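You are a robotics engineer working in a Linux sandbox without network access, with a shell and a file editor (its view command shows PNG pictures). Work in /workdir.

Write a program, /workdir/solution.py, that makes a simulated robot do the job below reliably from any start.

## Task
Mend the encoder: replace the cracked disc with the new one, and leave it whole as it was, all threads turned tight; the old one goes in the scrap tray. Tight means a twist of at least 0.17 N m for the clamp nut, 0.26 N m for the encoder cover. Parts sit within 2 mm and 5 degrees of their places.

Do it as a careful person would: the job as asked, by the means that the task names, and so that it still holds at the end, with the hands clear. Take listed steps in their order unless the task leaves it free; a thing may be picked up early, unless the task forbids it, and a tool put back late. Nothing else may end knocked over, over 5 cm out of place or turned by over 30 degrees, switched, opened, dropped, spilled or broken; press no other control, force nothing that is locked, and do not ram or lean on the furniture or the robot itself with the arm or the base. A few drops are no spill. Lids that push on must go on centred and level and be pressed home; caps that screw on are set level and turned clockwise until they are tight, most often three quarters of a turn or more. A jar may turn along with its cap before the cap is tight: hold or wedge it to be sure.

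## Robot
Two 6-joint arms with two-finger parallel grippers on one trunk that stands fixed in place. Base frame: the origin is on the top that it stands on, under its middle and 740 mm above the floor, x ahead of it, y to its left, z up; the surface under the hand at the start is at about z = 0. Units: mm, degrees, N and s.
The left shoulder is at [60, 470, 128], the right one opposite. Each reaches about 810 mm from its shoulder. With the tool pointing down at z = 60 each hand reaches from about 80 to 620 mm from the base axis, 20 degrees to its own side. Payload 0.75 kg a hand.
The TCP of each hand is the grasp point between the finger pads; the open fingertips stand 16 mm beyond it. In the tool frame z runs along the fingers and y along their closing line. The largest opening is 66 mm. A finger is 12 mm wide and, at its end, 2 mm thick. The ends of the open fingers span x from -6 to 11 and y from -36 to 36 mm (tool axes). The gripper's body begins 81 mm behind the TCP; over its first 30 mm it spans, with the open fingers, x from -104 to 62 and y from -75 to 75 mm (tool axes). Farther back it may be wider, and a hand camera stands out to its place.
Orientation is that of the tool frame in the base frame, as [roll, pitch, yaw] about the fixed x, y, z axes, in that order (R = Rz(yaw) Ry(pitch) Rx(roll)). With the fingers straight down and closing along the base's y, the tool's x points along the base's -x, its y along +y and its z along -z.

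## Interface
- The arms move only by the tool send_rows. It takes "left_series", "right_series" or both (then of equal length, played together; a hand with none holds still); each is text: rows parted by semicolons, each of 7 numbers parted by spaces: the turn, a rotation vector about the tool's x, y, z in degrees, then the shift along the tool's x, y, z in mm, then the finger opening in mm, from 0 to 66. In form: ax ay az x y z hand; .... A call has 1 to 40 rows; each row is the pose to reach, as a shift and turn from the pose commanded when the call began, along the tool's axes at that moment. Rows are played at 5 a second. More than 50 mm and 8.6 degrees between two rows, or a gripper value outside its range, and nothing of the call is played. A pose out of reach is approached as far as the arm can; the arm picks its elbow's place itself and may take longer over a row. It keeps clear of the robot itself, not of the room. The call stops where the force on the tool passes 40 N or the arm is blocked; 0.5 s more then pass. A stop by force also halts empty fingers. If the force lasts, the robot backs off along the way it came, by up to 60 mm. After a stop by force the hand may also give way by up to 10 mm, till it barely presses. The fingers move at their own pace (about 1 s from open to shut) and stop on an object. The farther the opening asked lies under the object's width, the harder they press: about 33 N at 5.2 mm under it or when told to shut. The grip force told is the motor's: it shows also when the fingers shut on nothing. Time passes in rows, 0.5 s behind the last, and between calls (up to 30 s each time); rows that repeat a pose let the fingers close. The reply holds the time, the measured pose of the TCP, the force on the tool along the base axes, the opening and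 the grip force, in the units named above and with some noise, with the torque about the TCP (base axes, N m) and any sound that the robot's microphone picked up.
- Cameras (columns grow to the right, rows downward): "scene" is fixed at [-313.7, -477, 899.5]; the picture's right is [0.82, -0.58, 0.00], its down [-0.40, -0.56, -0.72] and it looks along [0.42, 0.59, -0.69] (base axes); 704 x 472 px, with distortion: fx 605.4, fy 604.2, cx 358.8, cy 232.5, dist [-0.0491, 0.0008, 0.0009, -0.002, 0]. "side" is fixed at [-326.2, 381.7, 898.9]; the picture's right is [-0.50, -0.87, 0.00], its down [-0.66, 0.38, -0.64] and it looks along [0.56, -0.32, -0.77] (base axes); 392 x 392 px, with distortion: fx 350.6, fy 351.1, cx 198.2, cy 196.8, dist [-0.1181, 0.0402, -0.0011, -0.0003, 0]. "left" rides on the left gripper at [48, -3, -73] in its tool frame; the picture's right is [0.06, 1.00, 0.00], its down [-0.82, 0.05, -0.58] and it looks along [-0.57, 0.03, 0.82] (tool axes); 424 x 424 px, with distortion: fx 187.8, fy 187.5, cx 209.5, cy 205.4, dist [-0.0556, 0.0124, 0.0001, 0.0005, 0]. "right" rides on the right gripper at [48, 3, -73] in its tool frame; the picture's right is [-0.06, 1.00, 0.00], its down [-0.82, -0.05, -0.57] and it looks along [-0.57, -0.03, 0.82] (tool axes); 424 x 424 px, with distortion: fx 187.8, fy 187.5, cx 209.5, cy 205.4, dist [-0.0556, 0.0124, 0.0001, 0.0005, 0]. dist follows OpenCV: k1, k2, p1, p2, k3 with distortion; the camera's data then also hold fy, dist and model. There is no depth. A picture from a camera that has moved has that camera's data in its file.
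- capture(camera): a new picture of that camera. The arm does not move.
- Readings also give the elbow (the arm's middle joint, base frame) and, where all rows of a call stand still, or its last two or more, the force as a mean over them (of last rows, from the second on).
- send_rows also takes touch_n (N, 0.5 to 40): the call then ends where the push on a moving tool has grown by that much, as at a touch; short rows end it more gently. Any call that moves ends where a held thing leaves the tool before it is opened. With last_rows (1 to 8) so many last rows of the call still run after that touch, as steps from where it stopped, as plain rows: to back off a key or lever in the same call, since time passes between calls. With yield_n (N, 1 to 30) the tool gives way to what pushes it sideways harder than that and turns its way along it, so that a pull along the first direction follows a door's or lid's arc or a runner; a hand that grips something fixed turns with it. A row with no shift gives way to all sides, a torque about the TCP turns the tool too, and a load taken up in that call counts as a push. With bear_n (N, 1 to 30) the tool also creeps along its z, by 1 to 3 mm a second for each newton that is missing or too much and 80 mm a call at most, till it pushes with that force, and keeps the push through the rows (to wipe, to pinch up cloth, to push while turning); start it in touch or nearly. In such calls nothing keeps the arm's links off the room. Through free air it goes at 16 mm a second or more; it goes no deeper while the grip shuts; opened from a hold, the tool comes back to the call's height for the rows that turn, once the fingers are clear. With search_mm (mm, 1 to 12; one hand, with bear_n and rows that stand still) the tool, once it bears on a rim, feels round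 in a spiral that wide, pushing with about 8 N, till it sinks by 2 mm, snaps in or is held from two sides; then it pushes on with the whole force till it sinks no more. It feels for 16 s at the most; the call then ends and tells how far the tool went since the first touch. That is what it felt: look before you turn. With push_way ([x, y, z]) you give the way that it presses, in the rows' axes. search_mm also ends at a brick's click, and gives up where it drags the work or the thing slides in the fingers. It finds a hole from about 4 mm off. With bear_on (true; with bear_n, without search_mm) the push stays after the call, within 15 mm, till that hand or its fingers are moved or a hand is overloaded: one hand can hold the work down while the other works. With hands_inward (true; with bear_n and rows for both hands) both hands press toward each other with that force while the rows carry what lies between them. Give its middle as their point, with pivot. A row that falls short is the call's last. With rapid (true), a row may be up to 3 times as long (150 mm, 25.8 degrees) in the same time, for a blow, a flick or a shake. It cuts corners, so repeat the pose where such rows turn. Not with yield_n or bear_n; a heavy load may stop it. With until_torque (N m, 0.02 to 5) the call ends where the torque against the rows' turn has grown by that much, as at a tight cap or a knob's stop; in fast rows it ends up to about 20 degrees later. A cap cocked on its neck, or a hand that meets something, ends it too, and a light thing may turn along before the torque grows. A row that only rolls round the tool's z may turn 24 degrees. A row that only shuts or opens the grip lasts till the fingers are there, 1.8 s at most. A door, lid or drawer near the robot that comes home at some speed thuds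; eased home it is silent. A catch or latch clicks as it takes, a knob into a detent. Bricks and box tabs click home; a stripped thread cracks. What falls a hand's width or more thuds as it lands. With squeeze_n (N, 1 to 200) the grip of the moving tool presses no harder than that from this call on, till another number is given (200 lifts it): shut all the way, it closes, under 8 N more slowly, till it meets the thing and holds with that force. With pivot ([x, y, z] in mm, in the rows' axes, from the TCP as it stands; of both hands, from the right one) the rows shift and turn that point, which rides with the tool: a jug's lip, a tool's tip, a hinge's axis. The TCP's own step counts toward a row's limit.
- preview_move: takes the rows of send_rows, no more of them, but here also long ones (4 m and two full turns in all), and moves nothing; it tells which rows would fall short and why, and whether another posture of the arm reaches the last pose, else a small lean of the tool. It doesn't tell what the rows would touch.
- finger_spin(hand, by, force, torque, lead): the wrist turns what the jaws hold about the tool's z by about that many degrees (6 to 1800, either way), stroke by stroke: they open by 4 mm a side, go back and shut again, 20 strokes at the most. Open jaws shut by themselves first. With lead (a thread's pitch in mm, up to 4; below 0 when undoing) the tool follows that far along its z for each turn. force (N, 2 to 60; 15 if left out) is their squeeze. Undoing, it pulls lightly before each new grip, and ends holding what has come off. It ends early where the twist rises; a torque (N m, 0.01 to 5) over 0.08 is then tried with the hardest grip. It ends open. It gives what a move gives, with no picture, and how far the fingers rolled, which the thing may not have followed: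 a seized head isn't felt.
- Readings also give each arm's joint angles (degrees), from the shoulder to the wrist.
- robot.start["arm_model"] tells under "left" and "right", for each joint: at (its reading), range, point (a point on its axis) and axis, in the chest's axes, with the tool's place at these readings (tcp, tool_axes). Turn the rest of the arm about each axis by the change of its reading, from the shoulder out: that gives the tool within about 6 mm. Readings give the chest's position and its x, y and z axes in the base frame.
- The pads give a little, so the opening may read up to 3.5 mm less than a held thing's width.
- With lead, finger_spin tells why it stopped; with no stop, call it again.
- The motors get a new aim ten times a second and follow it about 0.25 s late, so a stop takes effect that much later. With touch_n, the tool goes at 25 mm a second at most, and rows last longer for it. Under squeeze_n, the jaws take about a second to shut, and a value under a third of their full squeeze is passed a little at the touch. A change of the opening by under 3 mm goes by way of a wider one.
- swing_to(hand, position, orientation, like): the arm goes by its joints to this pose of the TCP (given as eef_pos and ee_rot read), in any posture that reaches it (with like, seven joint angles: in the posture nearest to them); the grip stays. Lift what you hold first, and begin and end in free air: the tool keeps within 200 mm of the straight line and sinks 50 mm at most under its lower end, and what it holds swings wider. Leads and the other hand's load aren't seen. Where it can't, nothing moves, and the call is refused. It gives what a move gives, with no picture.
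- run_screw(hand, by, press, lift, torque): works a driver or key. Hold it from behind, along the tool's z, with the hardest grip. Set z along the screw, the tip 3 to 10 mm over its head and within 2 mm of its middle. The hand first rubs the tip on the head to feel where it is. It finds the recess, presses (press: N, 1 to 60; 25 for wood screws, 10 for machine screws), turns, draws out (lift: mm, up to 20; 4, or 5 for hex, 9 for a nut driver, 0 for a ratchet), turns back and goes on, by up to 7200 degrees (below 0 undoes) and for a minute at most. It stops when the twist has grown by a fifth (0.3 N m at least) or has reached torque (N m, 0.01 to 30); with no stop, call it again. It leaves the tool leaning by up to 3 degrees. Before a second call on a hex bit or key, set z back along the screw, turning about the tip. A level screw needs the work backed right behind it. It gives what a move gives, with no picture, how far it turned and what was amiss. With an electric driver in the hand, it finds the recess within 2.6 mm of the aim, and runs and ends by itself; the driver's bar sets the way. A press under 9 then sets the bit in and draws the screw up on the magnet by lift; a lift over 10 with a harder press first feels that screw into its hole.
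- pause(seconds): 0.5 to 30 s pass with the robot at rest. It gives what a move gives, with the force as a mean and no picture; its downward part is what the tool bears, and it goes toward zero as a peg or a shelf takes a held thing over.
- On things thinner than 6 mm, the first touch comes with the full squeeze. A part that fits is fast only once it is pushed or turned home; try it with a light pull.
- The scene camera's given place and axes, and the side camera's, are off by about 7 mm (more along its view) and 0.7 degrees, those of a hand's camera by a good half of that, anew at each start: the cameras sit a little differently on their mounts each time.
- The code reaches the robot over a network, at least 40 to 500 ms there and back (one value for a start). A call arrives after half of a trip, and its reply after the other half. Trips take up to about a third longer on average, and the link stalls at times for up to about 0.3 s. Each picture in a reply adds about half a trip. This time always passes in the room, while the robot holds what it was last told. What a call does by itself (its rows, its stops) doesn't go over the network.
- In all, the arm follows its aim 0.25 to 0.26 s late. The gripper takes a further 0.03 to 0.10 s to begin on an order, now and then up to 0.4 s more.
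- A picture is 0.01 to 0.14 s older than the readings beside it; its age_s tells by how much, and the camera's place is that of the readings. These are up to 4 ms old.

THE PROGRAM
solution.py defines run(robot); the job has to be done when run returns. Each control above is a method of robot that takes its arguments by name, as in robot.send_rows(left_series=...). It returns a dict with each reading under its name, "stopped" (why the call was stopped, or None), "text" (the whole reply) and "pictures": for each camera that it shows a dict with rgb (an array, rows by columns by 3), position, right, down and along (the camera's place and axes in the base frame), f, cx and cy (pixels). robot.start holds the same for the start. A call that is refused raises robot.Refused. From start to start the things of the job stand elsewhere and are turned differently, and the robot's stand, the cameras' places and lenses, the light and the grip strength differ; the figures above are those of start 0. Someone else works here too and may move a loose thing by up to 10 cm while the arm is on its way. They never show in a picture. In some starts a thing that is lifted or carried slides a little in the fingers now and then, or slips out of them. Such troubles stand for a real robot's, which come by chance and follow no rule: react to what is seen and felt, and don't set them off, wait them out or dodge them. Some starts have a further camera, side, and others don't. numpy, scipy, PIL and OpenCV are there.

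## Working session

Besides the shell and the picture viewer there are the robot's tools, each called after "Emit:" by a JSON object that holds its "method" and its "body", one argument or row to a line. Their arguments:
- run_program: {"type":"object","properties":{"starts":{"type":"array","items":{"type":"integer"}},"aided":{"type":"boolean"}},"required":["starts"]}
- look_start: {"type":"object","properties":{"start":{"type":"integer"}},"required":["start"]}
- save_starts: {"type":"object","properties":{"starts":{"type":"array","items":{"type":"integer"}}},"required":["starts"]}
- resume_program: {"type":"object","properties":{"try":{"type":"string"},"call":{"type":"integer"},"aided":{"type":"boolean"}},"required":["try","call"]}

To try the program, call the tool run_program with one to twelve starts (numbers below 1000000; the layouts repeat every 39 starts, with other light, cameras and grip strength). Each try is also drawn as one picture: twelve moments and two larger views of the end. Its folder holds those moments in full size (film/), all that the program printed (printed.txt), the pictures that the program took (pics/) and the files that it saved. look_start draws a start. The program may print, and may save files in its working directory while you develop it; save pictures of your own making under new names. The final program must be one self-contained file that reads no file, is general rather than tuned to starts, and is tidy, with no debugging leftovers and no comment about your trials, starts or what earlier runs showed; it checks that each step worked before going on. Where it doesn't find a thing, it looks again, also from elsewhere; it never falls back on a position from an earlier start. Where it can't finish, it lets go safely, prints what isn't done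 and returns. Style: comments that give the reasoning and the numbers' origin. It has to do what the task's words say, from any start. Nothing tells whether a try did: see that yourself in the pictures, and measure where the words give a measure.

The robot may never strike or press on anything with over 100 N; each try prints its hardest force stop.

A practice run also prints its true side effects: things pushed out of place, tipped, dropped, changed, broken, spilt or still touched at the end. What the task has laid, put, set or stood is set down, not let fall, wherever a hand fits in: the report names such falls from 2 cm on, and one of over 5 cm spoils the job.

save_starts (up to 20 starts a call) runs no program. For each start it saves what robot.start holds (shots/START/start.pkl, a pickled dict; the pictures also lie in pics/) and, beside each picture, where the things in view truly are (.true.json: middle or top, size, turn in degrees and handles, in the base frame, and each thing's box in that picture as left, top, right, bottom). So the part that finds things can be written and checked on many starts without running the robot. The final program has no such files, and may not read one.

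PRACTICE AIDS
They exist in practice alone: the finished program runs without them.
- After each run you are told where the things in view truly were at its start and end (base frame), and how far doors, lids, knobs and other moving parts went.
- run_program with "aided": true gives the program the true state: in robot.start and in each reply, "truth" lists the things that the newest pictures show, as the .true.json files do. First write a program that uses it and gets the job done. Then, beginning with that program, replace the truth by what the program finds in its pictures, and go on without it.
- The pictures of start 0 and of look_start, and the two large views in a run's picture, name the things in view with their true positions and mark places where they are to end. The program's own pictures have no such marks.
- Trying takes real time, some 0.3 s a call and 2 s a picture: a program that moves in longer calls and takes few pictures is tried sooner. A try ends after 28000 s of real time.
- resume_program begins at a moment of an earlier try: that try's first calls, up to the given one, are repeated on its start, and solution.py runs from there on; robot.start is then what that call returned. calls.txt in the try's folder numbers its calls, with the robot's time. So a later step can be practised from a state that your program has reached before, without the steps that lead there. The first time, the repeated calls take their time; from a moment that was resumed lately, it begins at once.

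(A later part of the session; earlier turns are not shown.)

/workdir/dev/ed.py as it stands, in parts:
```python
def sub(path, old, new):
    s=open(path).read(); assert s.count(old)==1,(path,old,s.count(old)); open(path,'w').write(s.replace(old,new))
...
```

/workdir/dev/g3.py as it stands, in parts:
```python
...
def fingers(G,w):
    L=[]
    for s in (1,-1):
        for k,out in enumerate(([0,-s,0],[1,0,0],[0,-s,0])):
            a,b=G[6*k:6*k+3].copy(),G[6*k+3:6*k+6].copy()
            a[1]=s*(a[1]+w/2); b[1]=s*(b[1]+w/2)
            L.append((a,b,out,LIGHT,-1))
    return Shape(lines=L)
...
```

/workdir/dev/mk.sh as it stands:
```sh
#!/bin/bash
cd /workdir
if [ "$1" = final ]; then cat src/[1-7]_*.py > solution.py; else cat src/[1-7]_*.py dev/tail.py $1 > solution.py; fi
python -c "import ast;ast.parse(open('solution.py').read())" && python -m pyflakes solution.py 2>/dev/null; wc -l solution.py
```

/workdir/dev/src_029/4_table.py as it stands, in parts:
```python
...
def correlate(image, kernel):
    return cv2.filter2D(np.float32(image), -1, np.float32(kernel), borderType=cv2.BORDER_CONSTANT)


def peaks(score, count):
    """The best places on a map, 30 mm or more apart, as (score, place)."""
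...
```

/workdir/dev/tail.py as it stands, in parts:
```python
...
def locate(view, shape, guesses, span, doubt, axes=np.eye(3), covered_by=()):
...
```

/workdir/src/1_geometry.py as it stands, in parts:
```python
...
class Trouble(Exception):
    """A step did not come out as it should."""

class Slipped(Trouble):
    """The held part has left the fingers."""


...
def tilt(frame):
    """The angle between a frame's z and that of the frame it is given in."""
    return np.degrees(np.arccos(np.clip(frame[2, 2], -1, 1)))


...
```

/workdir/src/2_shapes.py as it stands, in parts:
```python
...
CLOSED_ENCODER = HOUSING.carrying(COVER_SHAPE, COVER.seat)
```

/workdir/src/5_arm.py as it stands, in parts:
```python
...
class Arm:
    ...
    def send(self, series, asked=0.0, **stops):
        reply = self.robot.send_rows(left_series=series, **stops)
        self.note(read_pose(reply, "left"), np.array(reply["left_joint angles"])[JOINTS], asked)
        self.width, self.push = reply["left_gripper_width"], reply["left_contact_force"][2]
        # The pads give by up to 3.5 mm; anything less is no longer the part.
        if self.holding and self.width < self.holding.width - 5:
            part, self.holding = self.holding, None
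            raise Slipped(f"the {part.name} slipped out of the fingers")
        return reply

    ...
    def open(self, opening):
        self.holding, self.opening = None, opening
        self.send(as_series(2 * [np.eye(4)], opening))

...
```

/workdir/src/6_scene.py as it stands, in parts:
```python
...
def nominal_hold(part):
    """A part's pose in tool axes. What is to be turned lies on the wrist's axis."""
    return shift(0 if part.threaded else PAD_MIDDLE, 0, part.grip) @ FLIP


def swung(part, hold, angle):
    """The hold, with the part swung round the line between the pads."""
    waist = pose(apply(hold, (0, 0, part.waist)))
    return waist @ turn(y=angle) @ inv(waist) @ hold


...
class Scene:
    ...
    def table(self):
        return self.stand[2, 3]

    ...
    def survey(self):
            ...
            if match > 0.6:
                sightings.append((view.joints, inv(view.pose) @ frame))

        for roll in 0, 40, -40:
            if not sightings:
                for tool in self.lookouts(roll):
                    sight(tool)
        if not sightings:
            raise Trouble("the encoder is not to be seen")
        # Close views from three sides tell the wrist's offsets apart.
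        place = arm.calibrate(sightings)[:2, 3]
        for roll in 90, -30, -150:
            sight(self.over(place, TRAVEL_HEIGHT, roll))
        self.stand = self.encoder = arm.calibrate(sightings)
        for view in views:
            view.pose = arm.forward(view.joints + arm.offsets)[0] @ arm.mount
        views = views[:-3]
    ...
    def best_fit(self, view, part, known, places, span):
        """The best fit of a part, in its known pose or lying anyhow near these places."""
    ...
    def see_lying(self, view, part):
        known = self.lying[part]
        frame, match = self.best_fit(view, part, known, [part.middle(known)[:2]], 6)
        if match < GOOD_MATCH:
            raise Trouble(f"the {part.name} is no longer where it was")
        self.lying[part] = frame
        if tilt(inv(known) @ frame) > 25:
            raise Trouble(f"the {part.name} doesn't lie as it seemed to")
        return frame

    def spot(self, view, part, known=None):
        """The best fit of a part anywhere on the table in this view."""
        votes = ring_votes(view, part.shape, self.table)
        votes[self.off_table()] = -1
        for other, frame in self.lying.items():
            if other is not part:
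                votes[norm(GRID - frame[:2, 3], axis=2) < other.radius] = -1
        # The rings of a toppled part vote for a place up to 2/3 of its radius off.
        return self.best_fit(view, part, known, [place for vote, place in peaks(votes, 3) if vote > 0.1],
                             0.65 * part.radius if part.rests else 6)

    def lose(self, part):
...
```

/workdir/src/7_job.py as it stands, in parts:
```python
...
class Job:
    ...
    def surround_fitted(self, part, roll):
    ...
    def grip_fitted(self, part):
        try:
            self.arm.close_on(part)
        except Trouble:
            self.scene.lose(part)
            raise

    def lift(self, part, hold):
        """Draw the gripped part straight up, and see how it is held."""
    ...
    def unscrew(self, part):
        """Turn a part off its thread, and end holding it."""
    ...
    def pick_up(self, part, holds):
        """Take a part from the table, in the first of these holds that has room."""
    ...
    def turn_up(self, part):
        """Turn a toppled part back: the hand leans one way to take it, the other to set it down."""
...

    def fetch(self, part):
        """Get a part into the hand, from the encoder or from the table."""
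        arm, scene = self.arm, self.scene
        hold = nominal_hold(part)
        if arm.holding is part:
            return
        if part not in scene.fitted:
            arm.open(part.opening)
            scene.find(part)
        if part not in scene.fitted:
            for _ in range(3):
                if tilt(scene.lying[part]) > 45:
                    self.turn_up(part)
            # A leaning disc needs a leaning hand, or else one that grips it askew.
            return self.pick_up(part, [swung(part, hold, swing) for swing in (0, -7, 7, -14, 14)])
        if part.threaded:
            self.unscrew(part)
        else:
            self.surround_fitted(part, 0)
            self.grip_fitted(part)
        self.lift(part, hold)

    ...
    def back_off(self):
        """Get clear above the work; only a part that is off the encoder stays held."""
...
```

```bash
cd /workdir; grep -n "===\|>>>\|truth clamp\|others\|see_lying\|spot" runs/045_start105/log.txt | sed -n 1,140p | cut -c1-190
```

```text
1:=== get_ready (call 0)
33:   spot p3 new disc ('0.50', array([178.49, 253.8 ,  -1.96]), array([ 0.  , -0.04,  1.  ])) [(0.5, 2, array([178., 254.])), (0.34, 3, array([ 382., -225.])), (0.18, 2, array([ 90., 209.])
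34:   spot p4 new disc ('0.65', array([179.85, 248.95,  -1.79]), array([-0.01, -0.04,  1.  ])) [(0.65, 2, array([180., 249.])), (0.2, 1, array([175., 191.])), (0.17, 1, array([147., 204.]))]
35:   spot p5 new disc ('0.65', array([179.72, 251.73,  -2.07]), array([0.01, 0.03, 1.  ])) [(0.65, 1, array([180., 252.])), (0.36, 1, array([ 409., -239.])), (0.09, 3, array([151., 203.]))]
36:   spot p6 new disc ('0.28', array([ 486.43, -225.61,   -1.08]), array([0.01, 0.03, 1.  ])) [(0.28, 1, array([ 486., -226.])), (0.17, 2, array([-23., -51.])), (0.09, 3, array([190., 165.]
38:=== fetch cover (call 21)
39:=== unscrew cover (call 21)
92:=== lift cover [ 0.   0.  48.5] (call 52)
99:=== set_aside cover (call 55)
100:=== set_down cover [  0.   230.    -0.95] 0 -0.0 (call 56)
117:   truth clamp nut [125.0, 140.0, 93.0] tilt 0 yaw -90.0
119:=== fetch clamp nut (call 65)
120:=== unscrew clamp nut (call 65)
141:   truth clamp nut [125.0, 140.0, 94.0] tilt 0 yaw -150.0
149:   truth clamp nut [125.0, 140.0, 96.0] tilt 0 yaw 149.0
156:   truth clamp nut [125.0, 140.0, 96.0] tilt 0 yaw 148.0
158:   truth clamp nut [125.0, 140.0, 97.0] tilt 0 yaw 86.0
168:   truth clamp nut [125.0, 140.0, 97.0] tilt 0 yaw 85.0
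170:   truth clamp nut [125.0, 140.0, 98.0] tilt 0 yaw 25.0
180:   truth clamp nut [125.0, 140.0, 99.0] tilt 0 yaw -36.0
188:   truth clamp nut [125.0, 140.0, 100.0] tilt 0 yaw -97.0
197:   truth clamp nut [125.0, 140.0, 100.0] tilt 0 yaw -98.0
199:   truth clamp nut [125.0, 140.0, 101.0] tilt 0 yaw -159.0
211:   truth clamp nut [125.0, 140.0, 101.0] tilt 1 yaw 140.0
213:   truth clamp nut [125.0, 140.0, 106.0] tilt 1 yaw 140.0
215:=== lift clamp nut [ 0.   0.  18.5] (call 120)
216:   truth clamp nut [125.0, 140.0, 123.0] tilt 1 yaw 140.0
218:   truth clamp nut [125.0, 140.0, 162.0] tilt 1 yaw 141.0
222:=== set_aside clamp nut (call 123)
223:   truth clamp nut [125.0, 140.0, 163.0] tilt 1 yaw 141.0
224:=== set_down clamp nut [190.    34.    -0.95] 0 0.0 (call 124)
225:   truth clamp nut [125.0, 142.0, 164.0] tilt 0 yaw -1.0
227:   truth clamp nut [240.0, 70.0, 12.0] tilt 73 yaw -180.0
229:>>> Mishap: the clamp nut slipped out of the fingers.
230:=== back_off (call 126)
231:   truth clamp nut [226.0, 65.0, 13.0] tilt 90 yaw -179.0
233:=== fetch clamp nut (call 127)
240:   spot p28 clamp nut ('0.41', array([ 212.42, -125.82,   19.46]), array([-0., -0., -1.])) [(0.42, 58, array([203., -53.])), (0.41, 58, array([ 219., -136.])), (0.41, 179, array([ 212., 
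246:   spot p29 clamp nut ('0.57', array([218.74,  53.65,   4.42]), array([0.66, 0.55, 0.52])) [(0.67, 58, array([219.,  54.])), (0.66, 58, array([230.,  68.])), (0.64, 89, array([227.,  71.
247:=== turn_up clamp nut (call 132)
248:=== pick_up clamp nut  (call 132)
255:      others [(0.72, 90, array([222.,  71.])), (0.49, 58, array([222.,  66.])), (0.48, 89, array([212.,  54.]))]
256:>>> Mishap: the clamp nut doesn't lie as it seemed to.
257:=== back_off (call 137)
261:=== fetch clamp nut (call 140)
266:   spot p31 clamp nut ('0.54', array([226.13,  59.75,  19.09]), array([-0., -0., -1.])) [(0.58, 89, array([226.,  72.])), (0.56, 89, array([226.,  72.])), (0.54, 179, array([226.,  60.])
267:=== turn_up clamp nut (call 144)
268:=== pick_up clamp nut  (call 144)
275:      others [(0.86, 89, array([226.,  73.])), (0.61, 89, array([216.,  58.])), (0.54, 89, array([235.,  66.]))]
276:>>> Mishap: the clamp nut doesn't lie as it seemed to.
277:=== back_off (call 149)
281:=== fetch clamp nut (call 152)
286:   spot p33 clamp nut ('0.57', array([225.85,  72.59,  10.19]), array([ 0.01, -1.  ,  0.  ])) [(0.62, 89, array([226.,  73.])), (0.61, 89, array([226.,  73.])), (0.51, 179, array([226., 
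287:=== turn_up clamp nut (call 156)
288:=== pick_up clamp nut  (call 156)
294:      others [(0.44, 58, array([227.,  70.])), (0.44, 90, array([226.,  72.])), (0.43, 90, array([236.,  61.]))]
300:      others [(0.53, 90, array([226.,  72.])), (0.44, 90, array([237.,  60.])), (0.34, 89, array([223.,  54.]))]
301:>>> Mishap: the clamp nut is no longer where it was.
302:=== back_off (call 165)
306:=== fetch clamp nut (call 168)
310:   spot p36 clamp nut ('0.57', array([226.26,  59.7 ,  18.63]), array([-0., -0., -1.])) [(0.61, 89, array([226.,  73.])), (0.58, 89, array([226.,  73.])), (0.57, 179, array([226.,  60.])
311:=== turn_up clamp nut (call 171)
312:=== pick_up clamp nut  (call 171)
319:      others [(0.85, 90, array([225.,  73.])), (0.58, 89, array([239.,  62.])), (0.53, 89, array([216.,  58.]))]
320:>>> Mishap: the clamp nut doesn't lie as it seemed to.
321:=== back_off (call 176)
325:=== fetch clamp nut (call 179)
330:   spot p38 clamp nut ('0.58', array([226.09,  72.74,   9.64]), array([ 0.01, -1.  ,  0.  ])) [(0.62, 89, array([226.,  73.])), (0.61, 89, array([226.,  73.])), (0.51, 179, array([226., 
331:=== turn_up clamp nut (call 183)
332:=== pick_up clamp nut  (call 183)
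339:      others [(0.83, 90, array([224.,  74.])), (0.6, 58, array([224.,  70.])), (0.53, 58, array([222.,  70.]))]
344:      others [(0.87, 89, array([223.,  73.])), (0.63, 89, array([223.,  46.])), (0.53, 58, array([232.,  68.]))]
349:   truth clamp nut [225.0, 65.0, 13.0] tilt 90 yaw -180.0
351:=== lift clamp nut [-10.14   0.    14.82] (call 195)
352:   truth clamp nut [225.0, 65.0, 37.0] tilt 90 yaw 180.0
354:   truth clamp nut [225.0, 66.0, 158.0] tilt 90 yaw 180.0
358:=== set_aside clamp nut (call 198)
359:   truth clamp nut [225.0, 66.0, 159.0] tilt 90 yaw 180.0
360:=== set_down clamp nut [192.    32.    -0.95] 80 -90.0 (call 200)
361:   truth clamp nut [227.0, 65.0, 161.0] tilt 86 yaw 116.0
363:   truth clamp nut [196.0, 35.0, 161.0] tilt 90 yaw 97.0
366:   truth clamp nut [197.0, 33.0, 63.0] tilt 90 yaw 96.0
370:   truth clamp nut [197.0, 35.0, 57.0] tilt 90 yaw 97.0
373:   truth clamp nut [198.0, 33.0, 13.0] tilt 91 yaw 97.0
375:   truth clamp nut [198.0, 30.0, 13.0] tilt 90 yaw 97.0
377:   truth clamp nut [199.0, 28.0, 13.0] tilt 90 yaw 97.0
379:   truth clamp nut [199.0, 29.0, 13.0] tilt 90 yaw 97.0
382:      others [(0.82, 89, array([208.,  28.])), (0.59, 58, array([204.,  28.])), (0.54, 90, array([189.,  17.]))]
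383:=== turn_up clamp nut (call 210)
384:=== pick_up clamp nut  (call 210)
392:      others [(0.85, 89, array([205.,  27.])), (0.76, 89, array([178.,  24.])), (0.74, 58, array([198.,  28.]))]
395:      others [(0.8, 90, array([178.,  24.])), (0.74, 89, array([205.,  27.])), (0.6, 90, array([207.,  31.]))]
402:   truth clamp nut [199.0, 30.0, 12.0] tilt 90 yaw 97.0
404:=== lift clamp nut [-6.62  0.   20.33] (call 223)
405:   truth clamp nut [199.0, 30.0, 36.0] tilt 90 yaw 96.0
407:   truth clamp nut [197.0, 31.0, 158.0] tilt 90 yaw 96.0
411:=== set_aside clamp nut (call 226)
412:=== set_down clamp nut [192.    32.    -0.95] -80 -8.0 (call 227)
413:   truth clamp nut [197.0, 31.0, 160.0] tilt 13 yaw -36.0
415:   truth clamp nut [192.0, 33.0, 163.0] tilt 7 yaw -29.0
418:   truth clamp nut [194.0, 33.0, 57.0] tilt 7 yaw -29.0
422:   truth clamp nut [198.0, 36.0, 11.0] tilt 7 yaw -28.0
424:   truth clamp nut [195.0, 34.0, 10.0] tilt 0 yaw -28.0
428:      others [(0.73, 0, array([192.,  30.])), (0.52, 179, array([192.,  31.])), (0.48, 58, array([196.,  40.]))]
429:=== pick_up clamp nut  (call 235)
438:      others [(0.73, 0, array([194.,  33.])), (0.58, 179, array([194.,  33.])), (0.57, 58, array([206.,  23.]))]
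446:   truth clamp nut [196.0, 35.0, 10.0] tilt 0 yaw -28.0
448:=== lift clamp nut [ 0.   0.  18.5] (call 247)
449:   truth clamp nut [195.0, 37.0, 27.0] tilt 1 yaw -29.0
451:   truth clamp nut [193.0, 38.0, 162.0] tilt 1 yaw -29.0
455:=== set_aside clamp nut (call 250)
456:   truth clamp nut [193.0, 38.0, 163.0] tilt 1 yaw -29.0
457:=== set_down clamp nut [192.    32.    -0.95] 30 -0.0 (call 251)
458:   truth clamp nut [192.0, 33.0, 60.0] tilt 5 yaw -29.0
462:   truth clamp nut [194.0, 35.0, 52.0] tilt 4 yaw -29.0
465:   truth clamp nut [193.0, 33.0, 10.0] tilt 4 yaw -29.0
467:   truth clamp nut [194.0, 33.0, 10.0] tilt 3 yaw -29.0
472:      others [(0.67, 0, array([191.,  32.])), (0.55, 58, array([203.,  23.])), (0.5, 58, array([204.,  31.]))]
473:=== scrap old disc (call 259)
474:=== fetch old disc (call 259)
491:=== lift old disc [ 3.   0.  21.5] (call 268)
502:=== set_down old disc [164.   -82.     3.05] 0 (call 274)
522:      others [(0.79, 1, array([162., -86.]))]
530:=== fetch new disc (call 288)
534:   spot p61 new disc ('0.65', array([178.46, 251.58,  -1.6 ]), array([ 0.02, -0.02,  1.  ])) [(0.59, 1, array([178., 252.])), (0.59, 1, array([178., 252.])), (0.35, 1, array([ 446., -225
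535:=== pick_up new disc  (call 291)
539:      others [(0.74, 0, array([178., 250.]))]
546:=== lift new disc [ 3.   0.  21.5] (call 299)
553:=== put_on new disc (call 302)
621:=== fetch clamp nut (call 333)
627:   spot p73 clamp nut ('0.36', array([192.98,  32.51,   1.57]), array([-0.,  0.,  1.])) [(0.38, 58, array([ 221., -139.])), (0.37, 58, array([127., -50.])), (0.36, 0, array([193.,  33.])
630:   spot p74 clamp nut ('0.89', array([192.47,  32.  ,   0.18]), array([-0.,  0.,  1.])) [(0.87, 0, array([193.,  32.])), (0.83, 0, array([192.,  32.])), (0.71, 179, array([194.,  31.])),
631:=== pick_up clamp nut  (call 339)
637:      others [(0.65, 0, array([192.,  30.])), (0.63, 58, array([188.,  19.])), (0.48, 58, array([195.,  17.]))]
644:=== lift clamp nut [ 0.   0.  18.5] (call 348)
645:   truth clamp nut [194.0, 34.0, 30.0] tilt 1 yaw -29.0
647:   truth clamp nut [194.0, 35.0, 161.0] tilt 1 yaw -28.0
651:=== put_on clamp nut (call 351)
652:   truth clamp nut [194.0, 28.0, 164.0] tilt 1 yaw 117.0
654:   truth clamp nut [127.0, 136.0, 165.0] tilt 8 yaw 116.0
```

```bash
cd /workdir; grep -n "===\|>>>\|truth clamp\|others" runs/045_start109/log.txt | sed -n 1,140p | cut -c1-170 | tail -62
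```

```text
487:   truth clamp nut [195.0, 262.0, 53.0] tilt 6 yaw 45.0
490:   truth clamp nut [195.0, 263.0, 10.0] tilt 5 yaw 44.0
492:   truth clamp nut [194.0, 262.0, 10.0] tilt 5 yaw 44.0
497:      others [(0.29, 0, array([192., 259.])), (0.27, 179, array([192., 259.])), (0.21, 58, array([206., 259.]))]
498:>>> Mishap: the clamp nut is no longer where it was.
499:=== back_off (call 256)
503:=== fetch clamp nut (call 259)
511:=== pick_up clamp nut  (call 264)
517:      others [(0.66, 0, array([192., 258.])), (0.63, 58, array([188., 247.])), (0.62, 58, array([201., 251.]))]
523:   truth clamp nut [196.0, 263.0, 10.0] tilt 0 yaw 44.0
525:=== lift clamp nut [ 0.   0.  18.5] (call 273)
526:   truth clamp nut [195.0, 264.0, 34.0] tilt 0 yaw 44.0
528:   truth clamp nut [194.0, 265.0, 161.0] tilt 1 yaw 43.0
532:=== put_on clamp nut (call 276)
533:   truth clamp nut [195.0, 265.0, 163.0] tilt 0 yaw -158.0
535:   truth clamp nut [177.0, 139.0, 159.0] tilt 3 yaw -169.0
538:   truth clamp nut [174.0, 138.0, 153.0] tilt 3 yaw -170.0
543:   truth clamp nut [174.0, 138.0, 120.0] tilt 1 yaw -170.0
548:   truth clamp nut [173.0, 139.0, 113.0] tilt 1 yaw -170.0
550:   truth clamp nut [175.0, 140.0, 111.0] tilt 1 yaw -170.0
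552:   truth clamp nut [176.0, 138.0, 111.0] tilt 1 yaw -170.0
554:   truth clamp nut [176.0, 139.0, 113.0] tilt 1 yaw -169.0
556:   truth clamp nut [174.0, 141.0, 113.0] tilt 1 yaw -170.0
558:   truth clamp nut [175.0, 139.0, 113.0] tilt 1 yaw -170.0
563:   truth clamp nut [175.0, 139.0, 115.0] tilt 1 yaw -170.0
565:   truth clamp nut [177.0, 138.0, 114.0] tilt 1 yaw -170.0
567:   truth clamp nut [175.0, 138.0, 113.0] tilt 1 yaw -170.0
570:   truth clamp nut [175.0, 139.0, 113.0] tilt 1 yaw -170.0
573:   truth clamp nut [174.0, 139.0, 112.0] tilt 1 yaw -170.0
575:   truth clamp nut [175.0, 138.0, 113.0] tilt 1 yaw -170.0
580:   truth clamp nut [175.0, 139.0, 112.0] tilt 1 yaw -170.0
585:   truth clamp nut [175.0, 140.0, 101.0] tilt 0 yaw -169.0
587:   truth clamp nut [175.0, 140.0, 101.0] tilt 0 yaw -170.0
592:=== screw_home clamp nut (call 302)
598:   truth clamp nut [175.0, 140.0, 100.0] tilt 0 yaw -109.0
608:   truth clamp nut [175.0, 140.0, 99.0] tilt 0 yaw -48.0
619:   truth clamp nut [175.0, 140.0, 98.0] tilt 0 yaw 13.0
629:   truth clamp nut [175.0, 140.0, 97.0] tilt 0 yaw 74.0
631:   truth clamp nut [175.0, 140.0, 97.0] tilt 0 yaw 72.0
640:   truth clamp nut [175.0, 140.0, 97.0] tilt 0 yaw 73.0
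642:   truth clamp nut [175.0, 140.0, 96.0] tilt 0 yaw 132.0
651:   truth clamp nut [175.0, 140.0, 96.0] tilt 0 yaw 133.0
653:   truth clamp nut [175.0, 140.0, 95.0] tilt 0 yaw -166.0
661:   truth clamp nut [175.0, 140.0, 94.0] tilt 0 yaw -104.0
669:   truth clamp nut [175.0, 140.0, 93.0] tilt 0 yaw -180.0
671:=== tighten clamp nut (call 348)
672:   truth clamp nut [175.0, 140.0, 93.0] tilt 0 yaw -179.0
683:   truth clamp nut [175.0, 140.0, 93.0] tilt 0 yaw 177.0
686:   truth clamp nut [175.0, 140.0, 93.0] tilt 0 yaw 176.0
688:   truth clamp nut [175.0, 140.0, 93.0] tilt 0 yaw 175.0
692:   truth clamp nut [175.0, 140.0, 93.0] tilt 0 yaw 174.0
694:   truth clamp nut [175.0, 140.0, 93.0] tilt 0 yaw 172.0
696:   truth clamp nut [175.0, 140.0, 93.0] tilt 0 yaw 171.0
698:>>> The clamp nut is turned to 0.28 N m.
705:=== fetch cover (call 368)
712:=== pick_up cover  (call 372)
723:=== lift cover [ 0.   0.  48.5] (call 380)
730:=== put_on cover (call 383)
782:=== screw_home cover (call 406)
820:=== tighten cover (call 429)
837:>>> The cover is turned to 0.41 N m.
844:=== back_off (call 444)
```

```bash
cd /workdir; sed -n 415,480p runs/045_start109/log.txt | grep -v "see_held.*m=0.[0-4]" | sed -e 's/ 0\.000/ 0/g' | cut -c1-215
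```

```text
      move miss [-1.21 -2.21  0.03] tilt 0.22 within 6.0
   truth clamp nut [176.0, 139.0, 155.0] tilt 1 yaw 143.0
c220 t375.6 move/go/send n3 [-0.548 -0.368 0.903 -1.172 4.425 11.513 0]  [177.4, 134.8, 164.8] q6 146.4 F [0.7, -0.6, 2.0] Mz 0.05 w 23.8 32.5  
      move miss [ 0.73 -0.58 -1.45] tilt 0.23 within 4
   fit p54 see_encoder HOUS m=0.97 at [171.05 135.52  -1.45] d [-1.27  0.18 -1.24] rot [ 0.46 -0.25 -0.01] tilt 0.5
      in hand p54 clamp nut True [-1.74  0.03 19.94] [-0.24  0.15  0.  ] 0.95 0.84 0.83 0.33 0.54 0.68 0.31 0.61 0.34 0.95 0.84 0.88 0.42 0.50
   truth clamp nut [174.0, 139.0, 120.0] tilt 1 yaw 142.0
c222 t377.5 move/go/send n4 [-0.104 -1.342 0.200 0.086 3.081 34.058 0]  [174.4, 134.8, 130.0] q6 147.0 F [0.0, -0.9, 1.5] Mz -0.01 w 23.8 33.4  
      move miss [-0.36  1.26  1.56] tilt 0.24 within 2
   fit p55 see_encoder HOUS m=0.98 at [170.95 135.46  -0.6 ] d [-0.19 -0.55  0.85] rot [ 0.53 -0.2  -0.  ] tilt 0.6
      in hand p55 clamp nut True [-1.65 -0.   19.81] [-0.02 -0.04  0.  ] 0.94 0.92 0.70 0.34 0.54 0.68 0.33 0.58 0.31 0.92 0.88 0.78 0.43 0.51
   truth clamp nut [173.0, 138.0, 111.0] tilt 1 yaw 142.0
c224 t379.1 move/go/send n3 [-0.496 0.277 -0.038 -1.572 -2.081 9.407 0]  [174.1, 133.9, 120.4] q6 146.2 F [-0.6, -1.0, 1.0] Mz 0.03 w 23.8 32.9  
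   truth clamp nut [174.0, 139.0, 110.0] tilt 1 yaw 142.0
c225 t380.4 move/go/send n3 [0.637 1.068 -0.961 0.073 -2.253 -8.037 0]  [175.1, 135.0, 119.8] q6 146.5 F [0.6, -1.9, -1.8] Mz -0.04 w 23.8 33.4  
   truth clamp nut [174.0, 140.0, 112.0] tilt 1 yaw 142.0
c226 t381.6 move/go/send n3 [0.276 0.533 0.332 1.873 -1.743 -4.254 0]  [175.1, 135.2, 121.4] q6 146.5 F [-0.6, -0.1, -3.5] Mz -0.01 w 23.8 33.7  
   truth clamp nut [175.0, 139.0, 114.0] tilt 0 yaw 142.0
c227 t382.9 move/go/send n3 [0.234 0.421 -0.059 0.866 -0.870 -0.878 0]  [176.1, 134.2, 123.3] q6 146.5 F [-1.1, 0.1, -3.2] Mz -0.03 w 23.8 33.1  
      move miss [-0.07 -0.48 -1.02] tilt 0.22 within 0.8
   fit p56 see_encoder HOUS m=0.93 at [171.01 135.56  -0.33] d [-0.05 -0.39  0.27] rot [ 0.53 -0.14 -0.04] tilt 0.5
      in hand p56 clamp nut True [-1.45  0.05 19.59] [-0.13  0.1   0.  ] 0.92 0.90 0.75 0.38 0.60 0.35 0.31 0.58 0.28 0.91 0.88 0.95 0.44 0.55
   truth clamp nut [175.0, 140.0, 113.0] tilt 1 yaw 142.0
c229 t384.5 move/go/send n3 [-0.622 -1.342 0.095 -5.368 3.608 5.042 0]  [175.6, 136.0, 122.4] q6 146.5 F [0.2, -4.1, -0.9] Mz 0.04 w 23.8 33.4  
   truth clamp nut [176.0, 139.0, 113.0] tilt 1 yaw 143.0
c230 t385.7 move/go/send n3 [0.282 0.253 0.107 6.773 -1.110 1.039 0]  [176.6, 134.9, 122.5] q6 146.7 F [-0.2, 3.7, -1.1] Mz -0.02 w 23.8 33.2  
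   truth clamp nut [175.0, 139.0, 113.0] tilt 0 yaw 142.0
c231 t387.0 move/go/send n3 [-0.245 0.038 0.567 0.527 0.970 0.150 0]  [175.5, 134.4, 122.6] q6 146.5 F [-0.9, 3.1, -1.5] Mz 0.06 w 23.8 32.6  
      move miss [ 0.15  0.32 -0.29] tilt 0.15 within 0.8
   fit p57 see_encoder HOUS m=0.95 at [171.02 135.67  -0.45] d [-0.09 -0.37 -0.13] rot [ 0.61 -0.16 -0.02] tilt 0.6
      in hand p57 clamp nut True [-1.48  0.06 19.63] [-0.21  0.09  0.  ] 0.92 0.86 0.91 0.39 0.55 0.72 0.31 0.60 0.27 0.91 0.86 0.95 0.41 0.49
   truth clamp nut [175.0, 141.0, 112.0] tilt 1 yaw 143.0
c233 t388.7 move/go/send n3 [-0.016 -0.635 -0.315 -4.970 2.650 0.512 0]  [176.0, 136.4, 121.4] q6 146.8 F [1.0, -2.9, -0.9] Mz -0.07 w 23.8 33.1  
   truth clamp nut [175.0, 138.0, 113.0] tilt 0 yaw 142.0
c234 t389.9 move/go/send n3 [0.127 0.596 0.452 5.791 -2.460 -0.223 0]  [175.6, 133.8, 122.2] q6 146.7 F [-1.2, 2.6, -0.3] Mz 0.05 w 23.8 33.2  
      move miss [0.61 0.05 0.04] tilt 0.23 within 0.8
   fit p58 see_encoder HOUS m=0.97 at [170.87 135.66  -0.63] d [-0.25 -0.5  -0.18] rot [ 0.66 -0.19 -0.02] tilt 0.7
      in hand p58 clamp nut True [-1.58  0.04 19.75] [-0.26  0.12  0.  ] 0.92 0.87 0.90 0.40 0.53 0.31 0.31 0.33 0.30 0.92 0.87 0.94 0.40 0.49
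   truth clamp nut [175.0, 140.0, 113.0] tilt 1 yaw 142.0
c236 t391.6 move/go/send n3 [0.254 -0.213 0.277 -2.793 1.215 -2.580 0]  [175.4, 135.5, 122.6] q6 146.2 F [-0.1, 0.3, -1.5] Mz 0.0 w 23.8 33.0  
   truth clamp nut [175.0, 138.0, 113.0] tilt 0 yaw 142.0
c237 t392.8 move/go/send n3 [-0.168 0.134 -0.629 3.462 -1.081 2.571 0]  [175.9, 134.0, 122.4] q6 146.3 F [-1.1, 4.2, -1.6] Mz -0.05 w 23.8 33.2  
      move miss [ 0.07 -0.42 -0.2 ] tilt 0.25 within 0.8
   fit p59 see_encoder HOUS m=0.96 at [170.7  135.56  -0.43] d [-0.26 -0.59  0.2 ] rot [ 0.61 -0.14 -0.04] tilt 0.6
      in hand p59 clamp nut True [-1.46  0.06 19.62] [-0.15  0.12  0.  ] 0.94 0.92 0.95 0.39 0.57 0.35 0.31 0.28 0.27 0.94 0.88 0.95 0.41 0.53
   truth clamp nut [174.0, 139.0, 105.0] tilt 5 yaw 142.0
c239 t395.2 lower/go/send n9 [-0.733 -0.713 -0.858 -5.635 0.872 21.167 0] {'touch_n': 8} [175.2, 134.1, 114.5] q6 146.8 F [-2.3, 3.6, 0.0] Mz 0.03 w 23.8 33.3 stopped in row 6 (left hand): the force on the tool chan
   truth clamp nut [175.0, 136.0, 105.0] tilt 4 yaw 142.0
c240 t396.8 lower/go/send n6 [0.324 0.132 0.747 -0.334 -0.260 8.512 0] {'touch_n': 8} [175.5, 131.5, 114.4] q6 146.8 F [0.3, -0.5, 2.0] Mz 0.0 w 23.8 32.9 stopped in row 5 (left hand): the force on the tool changed 
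   fit p60 see_encoder HOUS m=0.92 at [170.95 135.63   0.04] d [ 0.15 -0.42  0.46] rot [ 0.72 -0.21 -0.02] tilt 0.7
      in hand p60 clamp nut True [-2.34  0.07 19.39] [-0.04 -4.11 -0.  ] 0.74 0.88 0.68 0.42 0.47 0.41 0.15 0.34 0.24 0.73 0.86 0.68 0.44 0.41
   truth clamp nut [174.0, 138.0, 102.0] tilt 17 yaw 142.0
c242 t414.6 put_on/feel_down/send n2 [0.000 0 0 0 0 0 0] {'bear_n': 8, 'search_mm': 3} [174.0, 132.9, 110.8] q6 147.1 F [1.8, -2.3, 9.8] Mz 0.04 w 23.5 32.5  ['the left tool went since the first touch: [-1.5, 1.7, -
   fit p61 see_encoder HOUS m=0.91 at [170.82 135.58  -0.1 ] d [-0.24 -0.53 -0.13] rot [ 0.54 -0.17 -0.01] tilt 0.6
      in hand p61 clamp nut True [-8.82 -0.23 16.52] [ -0.06 -31.74   0.  ] 0.44 0.42 0.49 0.56 0.31 0.63 0.23 0.66 0.13 0.25 0.29 0.25 0.29 0.20
>>> Mishap: the clamp nut didn't slide on.
=== back_off (call 243)
   truth clamp nut [171.0, 141.0, 137.0] tilt 19 yaw 143.0
c244 t417.1 back_off/go/send n7 [0.429 0.743 -0.060 2.591 -4.010 -50.225 0]  [172.2, 135.8, 145.5] q6 147.2 F [0.6, 1.1, -3.6] Mz -0.01 w 23.5 33.2  
   truth clamp nut [171.0, 142.0, 164.0] tilt 19 yaw 143.0
c245 t418.5 back_off/go/send n4 [-0.216 -0.265 -0.152 -1.428 -0.027 -24.560 0]  [171.5, 137.1, 172.8] q6 147.2 F [-1.2, 1.3, -3.9] Mz 0.0 w 23.5 33.3  
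=== set_aside clamp nut (call 245)
=== set_down clamp nut [194.   258.    -1.21] 40 -0.0 (call 246)
   truth clamp nut [171.0, 139.0, 164.0] tilt 17 yaw 14.0
c247 t420.7 travel/roll/send n7 [0 0 129.034 0 0 -0.000 0.0]  [171.2, 136.4, 173.3] q6 18.6 F [-0.4, -1.1, -1.6] Mz 0.06 w 23.5 33.5  
   truth clamp nut [194.0, 263.0, 163.0] tilt 14 yaw 46.0
```

```bash
cd /workdir; cp -r src dev/src_045; cat dev/ed.py; python - <<'EOF'
exec(open('dev/ed.py').read())
sub(g, '''class Slipped(Trouble):
    """The held part has left the fingers."""
''', '''class Misjudged(Trouble):
    """A close look shows that a part lies otherwise than it seemed to from afar."""
''')
sub(a, 'raise Slipped(', 'raise Trouble(')
sub(c, '''raise Trouble(f"the {part.name} doesn't lie as it seemed to")''', '''raise Misjudged(f"the {part.name} doesn't lie as it seemed to")''')
sub(j, '''    def fetch(self, part):
        """Get a part into the hand, from the encoder or from the table."""
        arm, scene = self.arm, self.scene
        hold = nominal_hold(part)
''', '''    def gather(self, part):
        """Take a loose part by its usual grip. If it has toppled, stand it up first."""
        # A leaning disc needs a leaning hand, or else one that grips it askew.
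        holds = [swung(part, nominal_hold(part), swing) for swing in (0, -7, 7, -14, 14)]
        for _ in range(6):
            try:
                if tilt(self.scene.lying[part]) < 45:
                    return self.pick_up(part, holds)
                self.turn_up(part)
            except Misjudged:
                self.back_off()  # and plan anew, by the close look
        raise Trouble(f"the {part.name} doesn't come to stand upright")

    def fetch(self, part):
        """Get a part into the hand, from the encoder or from the table."""
        arm, scene = self.arm, self.scene
''')
sub(j, '''        if part not in scene.fitted:
            for _ in range(3):
                if tilt(scene.lying[part]) > 45:
                    self.turn_up(part)
            # A leaning disc needs a leaning hand, or else one that grips it askew.
            return self.pick_up(part, [swung(part, hold, swing) for swing in (0, -7, 7, -14, 14)])
        if part.threaded:
            self.unscrew(part)
        else:
            self.surround_fitted(part, 0)
            self.grip_fitted(part)
        self.lift(part, hold)
''', '''        if part not in scene.fitted:  # the search may have found it back on the axis
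            return self.gather(part)
        if part.threaded:
            self.unscrew(part)
        else:
            self.surround_fitted(part, 0)
            self.grip_fitted(part)
        self.lift(part, nominal_hold(part))
''')
EOF
grep -n "Slipped" src/* dev/tail.py; awk 'length>100{print FILENAME": "FNR": "length": "$0}' src/*; cat dev/res.py
```

```text
def sub(path, old, new):
    s=open(path).read(); assert s.count(old)==1,(path,old,s.count(old)); open(path,'w').write(s.replace(old,new))
def between(path, a, b, new):
    s=open(path).read(); i=s.index(a); j=s.index(b,i); open(path,'w').write(s[:i]+new+s[j:])
g='src/1_geometry.py'; h='src/2_shapes.py'; v='src/3_vision.py'; t='src/4_table.py'; a='src/5_arm.py'; c='src/6_scene.py'; j='src/7_job.py'
src/3_vision.py: 168: 104:     """Whether rings on the part are coloured. Glare may bleach all the nut's face, but not its bore."""
src/4_table.py: 85: 102:     score, place = peaks(np.where(filled > 0.15, correlate(vote, inner - 0.5 * outer), -np.inf), 1)[0]
src/6_scene.py: 77: 102:             frame, match = locate(view, CLOSED_ENCODER, guesses, (10, 10, 20), (30, 30, 30, 5, 5, 30))
src/6_scene.py: 170: 103:         frame, match = locate(view, replace(part.shape, plain=part.threaded), guesses, (span, span, 8),
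src/6_scene.py: 173: 104:                                                for other, at in self.lying.items() if other is not part]
src/6_scene.py: 212: 105:         return self.best_fit(view, part, known, [place for vote, place in peaks(votes, 3) if vote > 0.1],
"""res.py 'RUN:CALL:python statements using job' ... : build a solution that goes on from whichever snapshot fits"""
import sys,pickle,base64,zlib,subprocess
S=[]
for arg in sys.argv[1:]:
    run,call,body=arg.split(':',2)
    D=pickle.load(open(f'/workdir/runs/{run}/dbg.pkl','rb'))
    if int(call) not in D['snap']: sys.exit(run+str(sorted(D['snap'])))
    S.append((D['snap'][int(call)],body))
b=base64.b64encode(zlib.compress(pickle.dumps(S))).decode()
open('/workdir/dev/x_res.py','w').write(f'''
import base64, zlib
def _run(robot):
    q = np.array(robot._r.pause(seconds=0.5)["left_joint angles"])[JOINTS]
    state, body = min(pickle.loads(zlib.decompress(base64.b64decode("{b}"))), key=lambda s: norm(s[0][0]['joints'] - q))
    job = _restore(robot, state); arm, scene = job.arm, job.scene
    _JOB.append(job)
    exec(body, globals(), locals())
''')
subprocess.run(['/workdir/dev/mk.sh','dev/x_res.py'])
```

```bash
cd /workdir; python - <<'EOF'
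exec(open('dev/ed.py').read())
sub(j, '''                self.back_off()  # and plan anew, by the close look
''', '''                self.back_off()  # and plan anew, by the close look
                self.arm.open(part.opening)
''')
sub(v, '''    """Whether rings on the part are coloured. Glare may bleach all the nut's face, but not its bore."""
''', '''    """Whether rings on the part are coloured. Glare may bleach the nut's face, but not its bore."""
''')
sub(t, '''    score, place = peaks(np.where(filled > 0.15, correlate(vote, inner - 0.5 * outer), -np.inf), 1)[0]
''', '''    scores = np.where(filled > 0.15, correlate(vote, inner - 0.5 * outer), -np.inf)
    score, place = peaks(scores, 1)[0]
''')
sub(c, '''            frame, match = locate(view, CLOSED_ENCODER, guesses, (10, 10, 20), (30, 30, 30, 5, 5, 30))
''', '''            frame, match = locate(view, CLOSED_ENCODER, guesses, (10, 10, 20),
                                  (30, 30, 30, 5, 5, 30))
''')
sub(c, '''        frame, match = locate(view, replace(part.shape, plain=part.threaded), guesses, (span, span, 8),
                              (span + 4, span + 4, 4, *doubt), covered_by=hiding)
        taken = [(self.encoder[:2, 3], 64)] + [(at[:2, 3], other.radius)
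                                               for other, at in self.lying.items() if other is not part]
''', '''        frame, match = locate(view, replace(part.shape, plain=part.threaded), guesses,
                              (span, span, 8), (span + 4, span + 4, 4, *doubt), covered_by=hiding)
        taken = [(at[:2, 3], other.radius) for other, at in self.lying.items() if other is not part]
        taken.append((self.encoder[:2, 3], 64))
''')
sub(c, '''        # The rings of a toppled part vote for a place up to 2/3 of its radius off.
        return self.best_fit(view, part, known, [place for vote, place in peaks(votes, 3) if vote > 0.1],
                             0.65 * part.radius if part.rests else 6)
''', '''        places = [place for vote, place in peaks(votes, 3) if vote > 0.1]
        # The rings of a toppled part vote for a place up to 2/3 of its radius off.
        return self.best_fit(view, part, known, places, 0.65 * part.radius if part.rests else 6)
''')
EOF
awk 'length>100{print FILENAME": "FNR": "length": "$0}' src/*; python dev/res.py "045_start105:126:print(job.attempt(job.take_off, NUT))" "032_start20:423:print(job.attempt(job.fit, NUT))" "032_start1:201:print(job.attempt(job.take_off, NUT))" "032_start30:143:print(job.attempt(job.take_off, NUT))" "032_start24:117:print(job.attempt(job.take_off, COVER))"; for r in 032_start20 032_start1 032_start30 032_start24; do echo $r; grep "===\|>>>" runs/$r/log.txt | cut -c1-80 | grep -B2 -A1 "(call \(423\|201\|143\|117\))" | head -8; done
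```

```text
1801 solution.py
032_start20
032_start1
032_start30
032_start24
```

```bash
cd /workdir; for r in 032_start20:423 032_start1:201 032_start30:143 032_start24:117; do echo $r; grep -n "===\|>>>" runs/${r%:*}/log.txt | cut -c1-90 | grep -B3 -A1 "call ${r#*:})" | head -8; cat runs/${r%:*}/printed.txt | head -5; done; ls dev
```

```text
032_start20:423
DROPPED encoder cover [9.0, 187.0, 28.0] 0 142.0
DROPPED encoder cover [-187.0, 261.0, -712.0] 0 -96.0
Mishap: the cover is not to be seen.
Mishap: the cover is not to be seen.
Mishap: the cover is not to be seen.
032_start1:201
Mishap: the cover slipped out of the fingers.
DROPPED encoder cover [261.0, 303.0, 28.0] 0 109.0
DROPPED encoder cover [240.0, 239.0, 34.0] 118 -145.0
DROPPED clamp nut [120.0, 292.0, 10.0] 180 -45.0
Mishap: the clamp nut is no longer where it was.
032_start30:143
DROPPED encoder cover [181.0, 378.0, 39.0] 91 130.0
DROPPED clamp nut [179.0, 214.0, 11.0] 58 71.0
Mishap: the clamp nut is no longer where it was.
Mishap: the clamp nut is no longer where it was.
Mishap: the clamp nut is no longer where it was.
032_start24:117
Mishap: the cover slipped out of the fingers.
DROPPED encoder cover [267.0, 263.0, 28.0] 0 -156.0
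DROPPED encoder cover [302.0, -90.0, 34.0] 118 -53.0
DROPPED clamp nut [-1847.0, -72.0, -730.0] 180 -27.0
ile "solution.py", line 1627, in move
an1.py
an2.py
an3.py
an4.py
ba.py
base0.py
crop.py
dbg.py
drops.py
e1.py
e10.py
e11.py
e12.py
e2.py
e3.py
e4.py
e5.py
e6.py
e7.py
e8.py
e9.py
ed.py
g1.py
g2.py
g3.py
g4.py
g5.py
g6.py
g7.py
g8.py
kin.py
lg.sh
mk.sh
mont.py
mount2.py
off.py
pr.sh
puton.py
r1.py
r2.py
r3.py
r4.py
r5.py
r6.py
res.py
show.py
solution_021.py
src_021
src_026
src_029
src_045
sum.py
t1.py
tail.py
tight.py
vis.py
x1.py
x_drop.py
x_res.py
```

Emit:
{"method": "resume_program", "body": {
  "try": "runs/045_start105",
  "call": 126,
  "aided": true
}}

```text
start 105: the program ran to its end; ended at 569 s after 167 calls; force stops 0; side effects: none; picture: runs/046_start105/film.png
truly, at the start (base frame, mm): new disc middle [178.0, 253.0, 8.0], turned -159.0 degrees; encoder cover middle [125.0, 140.0, 82.0], turned -90.0 degrees; encoder scrap top [165.0, -90.0, 4.0], turned -90.0 degrees; leaflet middle [424.0, -680.0, 133.0], turned -90.0 degrees; card tray left back ear middle [184.0, -558.0, 2.0], turned to 0.0 degrees (shut 90.0, open 0.0); card tray left outer wall middle [95.0, -552.0, 2.0], turned to 0.0 degrees (shut 90.0, open 0.0); card tray back wall middle [186.0, -680.0, 2.0], turned to 0.0 degrees (shut 90.0, open 0.0); leaflet middle [354.0, 74.0, 133.0], turned -90.0 degrees; disc carrier middle [95.0, 340.0, 11.0], turned -90.0 degrees; red impeller middle [270.0, -770.0, 23.0], turned -90.0 degrees; card tray middle [95.0, -680.0, 2.0], turned -90.0 degrees
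truly, at the end (base frame, mm): new disc middle [178.0, 253.0, 8.0], turned -159.0 degrees; clamp nut middle [197.0, 37.0, 10.0], turned 21.0 degrees; encoder cover middle [2.0, 232.0, 28.0], turned -142.0 degrees; cracked disc middle [125.0, 140.0, 76.0], turned -90.0 degrees; encoder scrap top [165.0, -90.0, 4.0], turned -90.0 degrees; scrap tray middle [165.0, -90.0, 12.0], turned -90.0 degrees; leaflet middle [354.0, 74.0, 133.0], turned -90.0 degrees; disc carrier middle [95.0, 340.0, 11.0], turned -90.0 degrees; leaflet middle [424.0, -680.0, 133.0], turned -90.0 degrees; card tray left back ear middle [184.0, -558.0, 2.0], turned to 0.0 degrees (shut 90.0, open 0.0); card tray left outer wall middle [95.0, -552.0, 2.0], turned to 0.0 degrees (shut 90.0, open 0.0); card tray back wall middle [186.0, -680.0, 2.0], turned to 0.0 degrees (shut 90.0, open 0.0); blue impeller middle [0.0, -320.0, 23.0], turned -79.0 degrees; red impeller middle [270.0, -770.0, 23.0], turned -90.0 degrees; card tray middle [95.0, -680.0, 2.0], turned -90.0 degrees
truly, parts that move: card tray left back ear turns from 90 (shut) to 0 (open) degrees: 0 at the start, 0 to 0 on the way, 0 at the end; card tray left outer wall turns from 90 (shut) to 0 (open) degrees: 0 at the start, 0 to 0 on the way, 0 at the end; card tray back wall turns from 90 (shut) to 0 (open) degrees: 0 at the start, 0 to 0 on the way, 0 at the end
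Mishap: the hand can't get at the clamp nut.
Mishap: the arm can't reach there.
True
calls 166 pics 42 time 568.9 cpu 38
```

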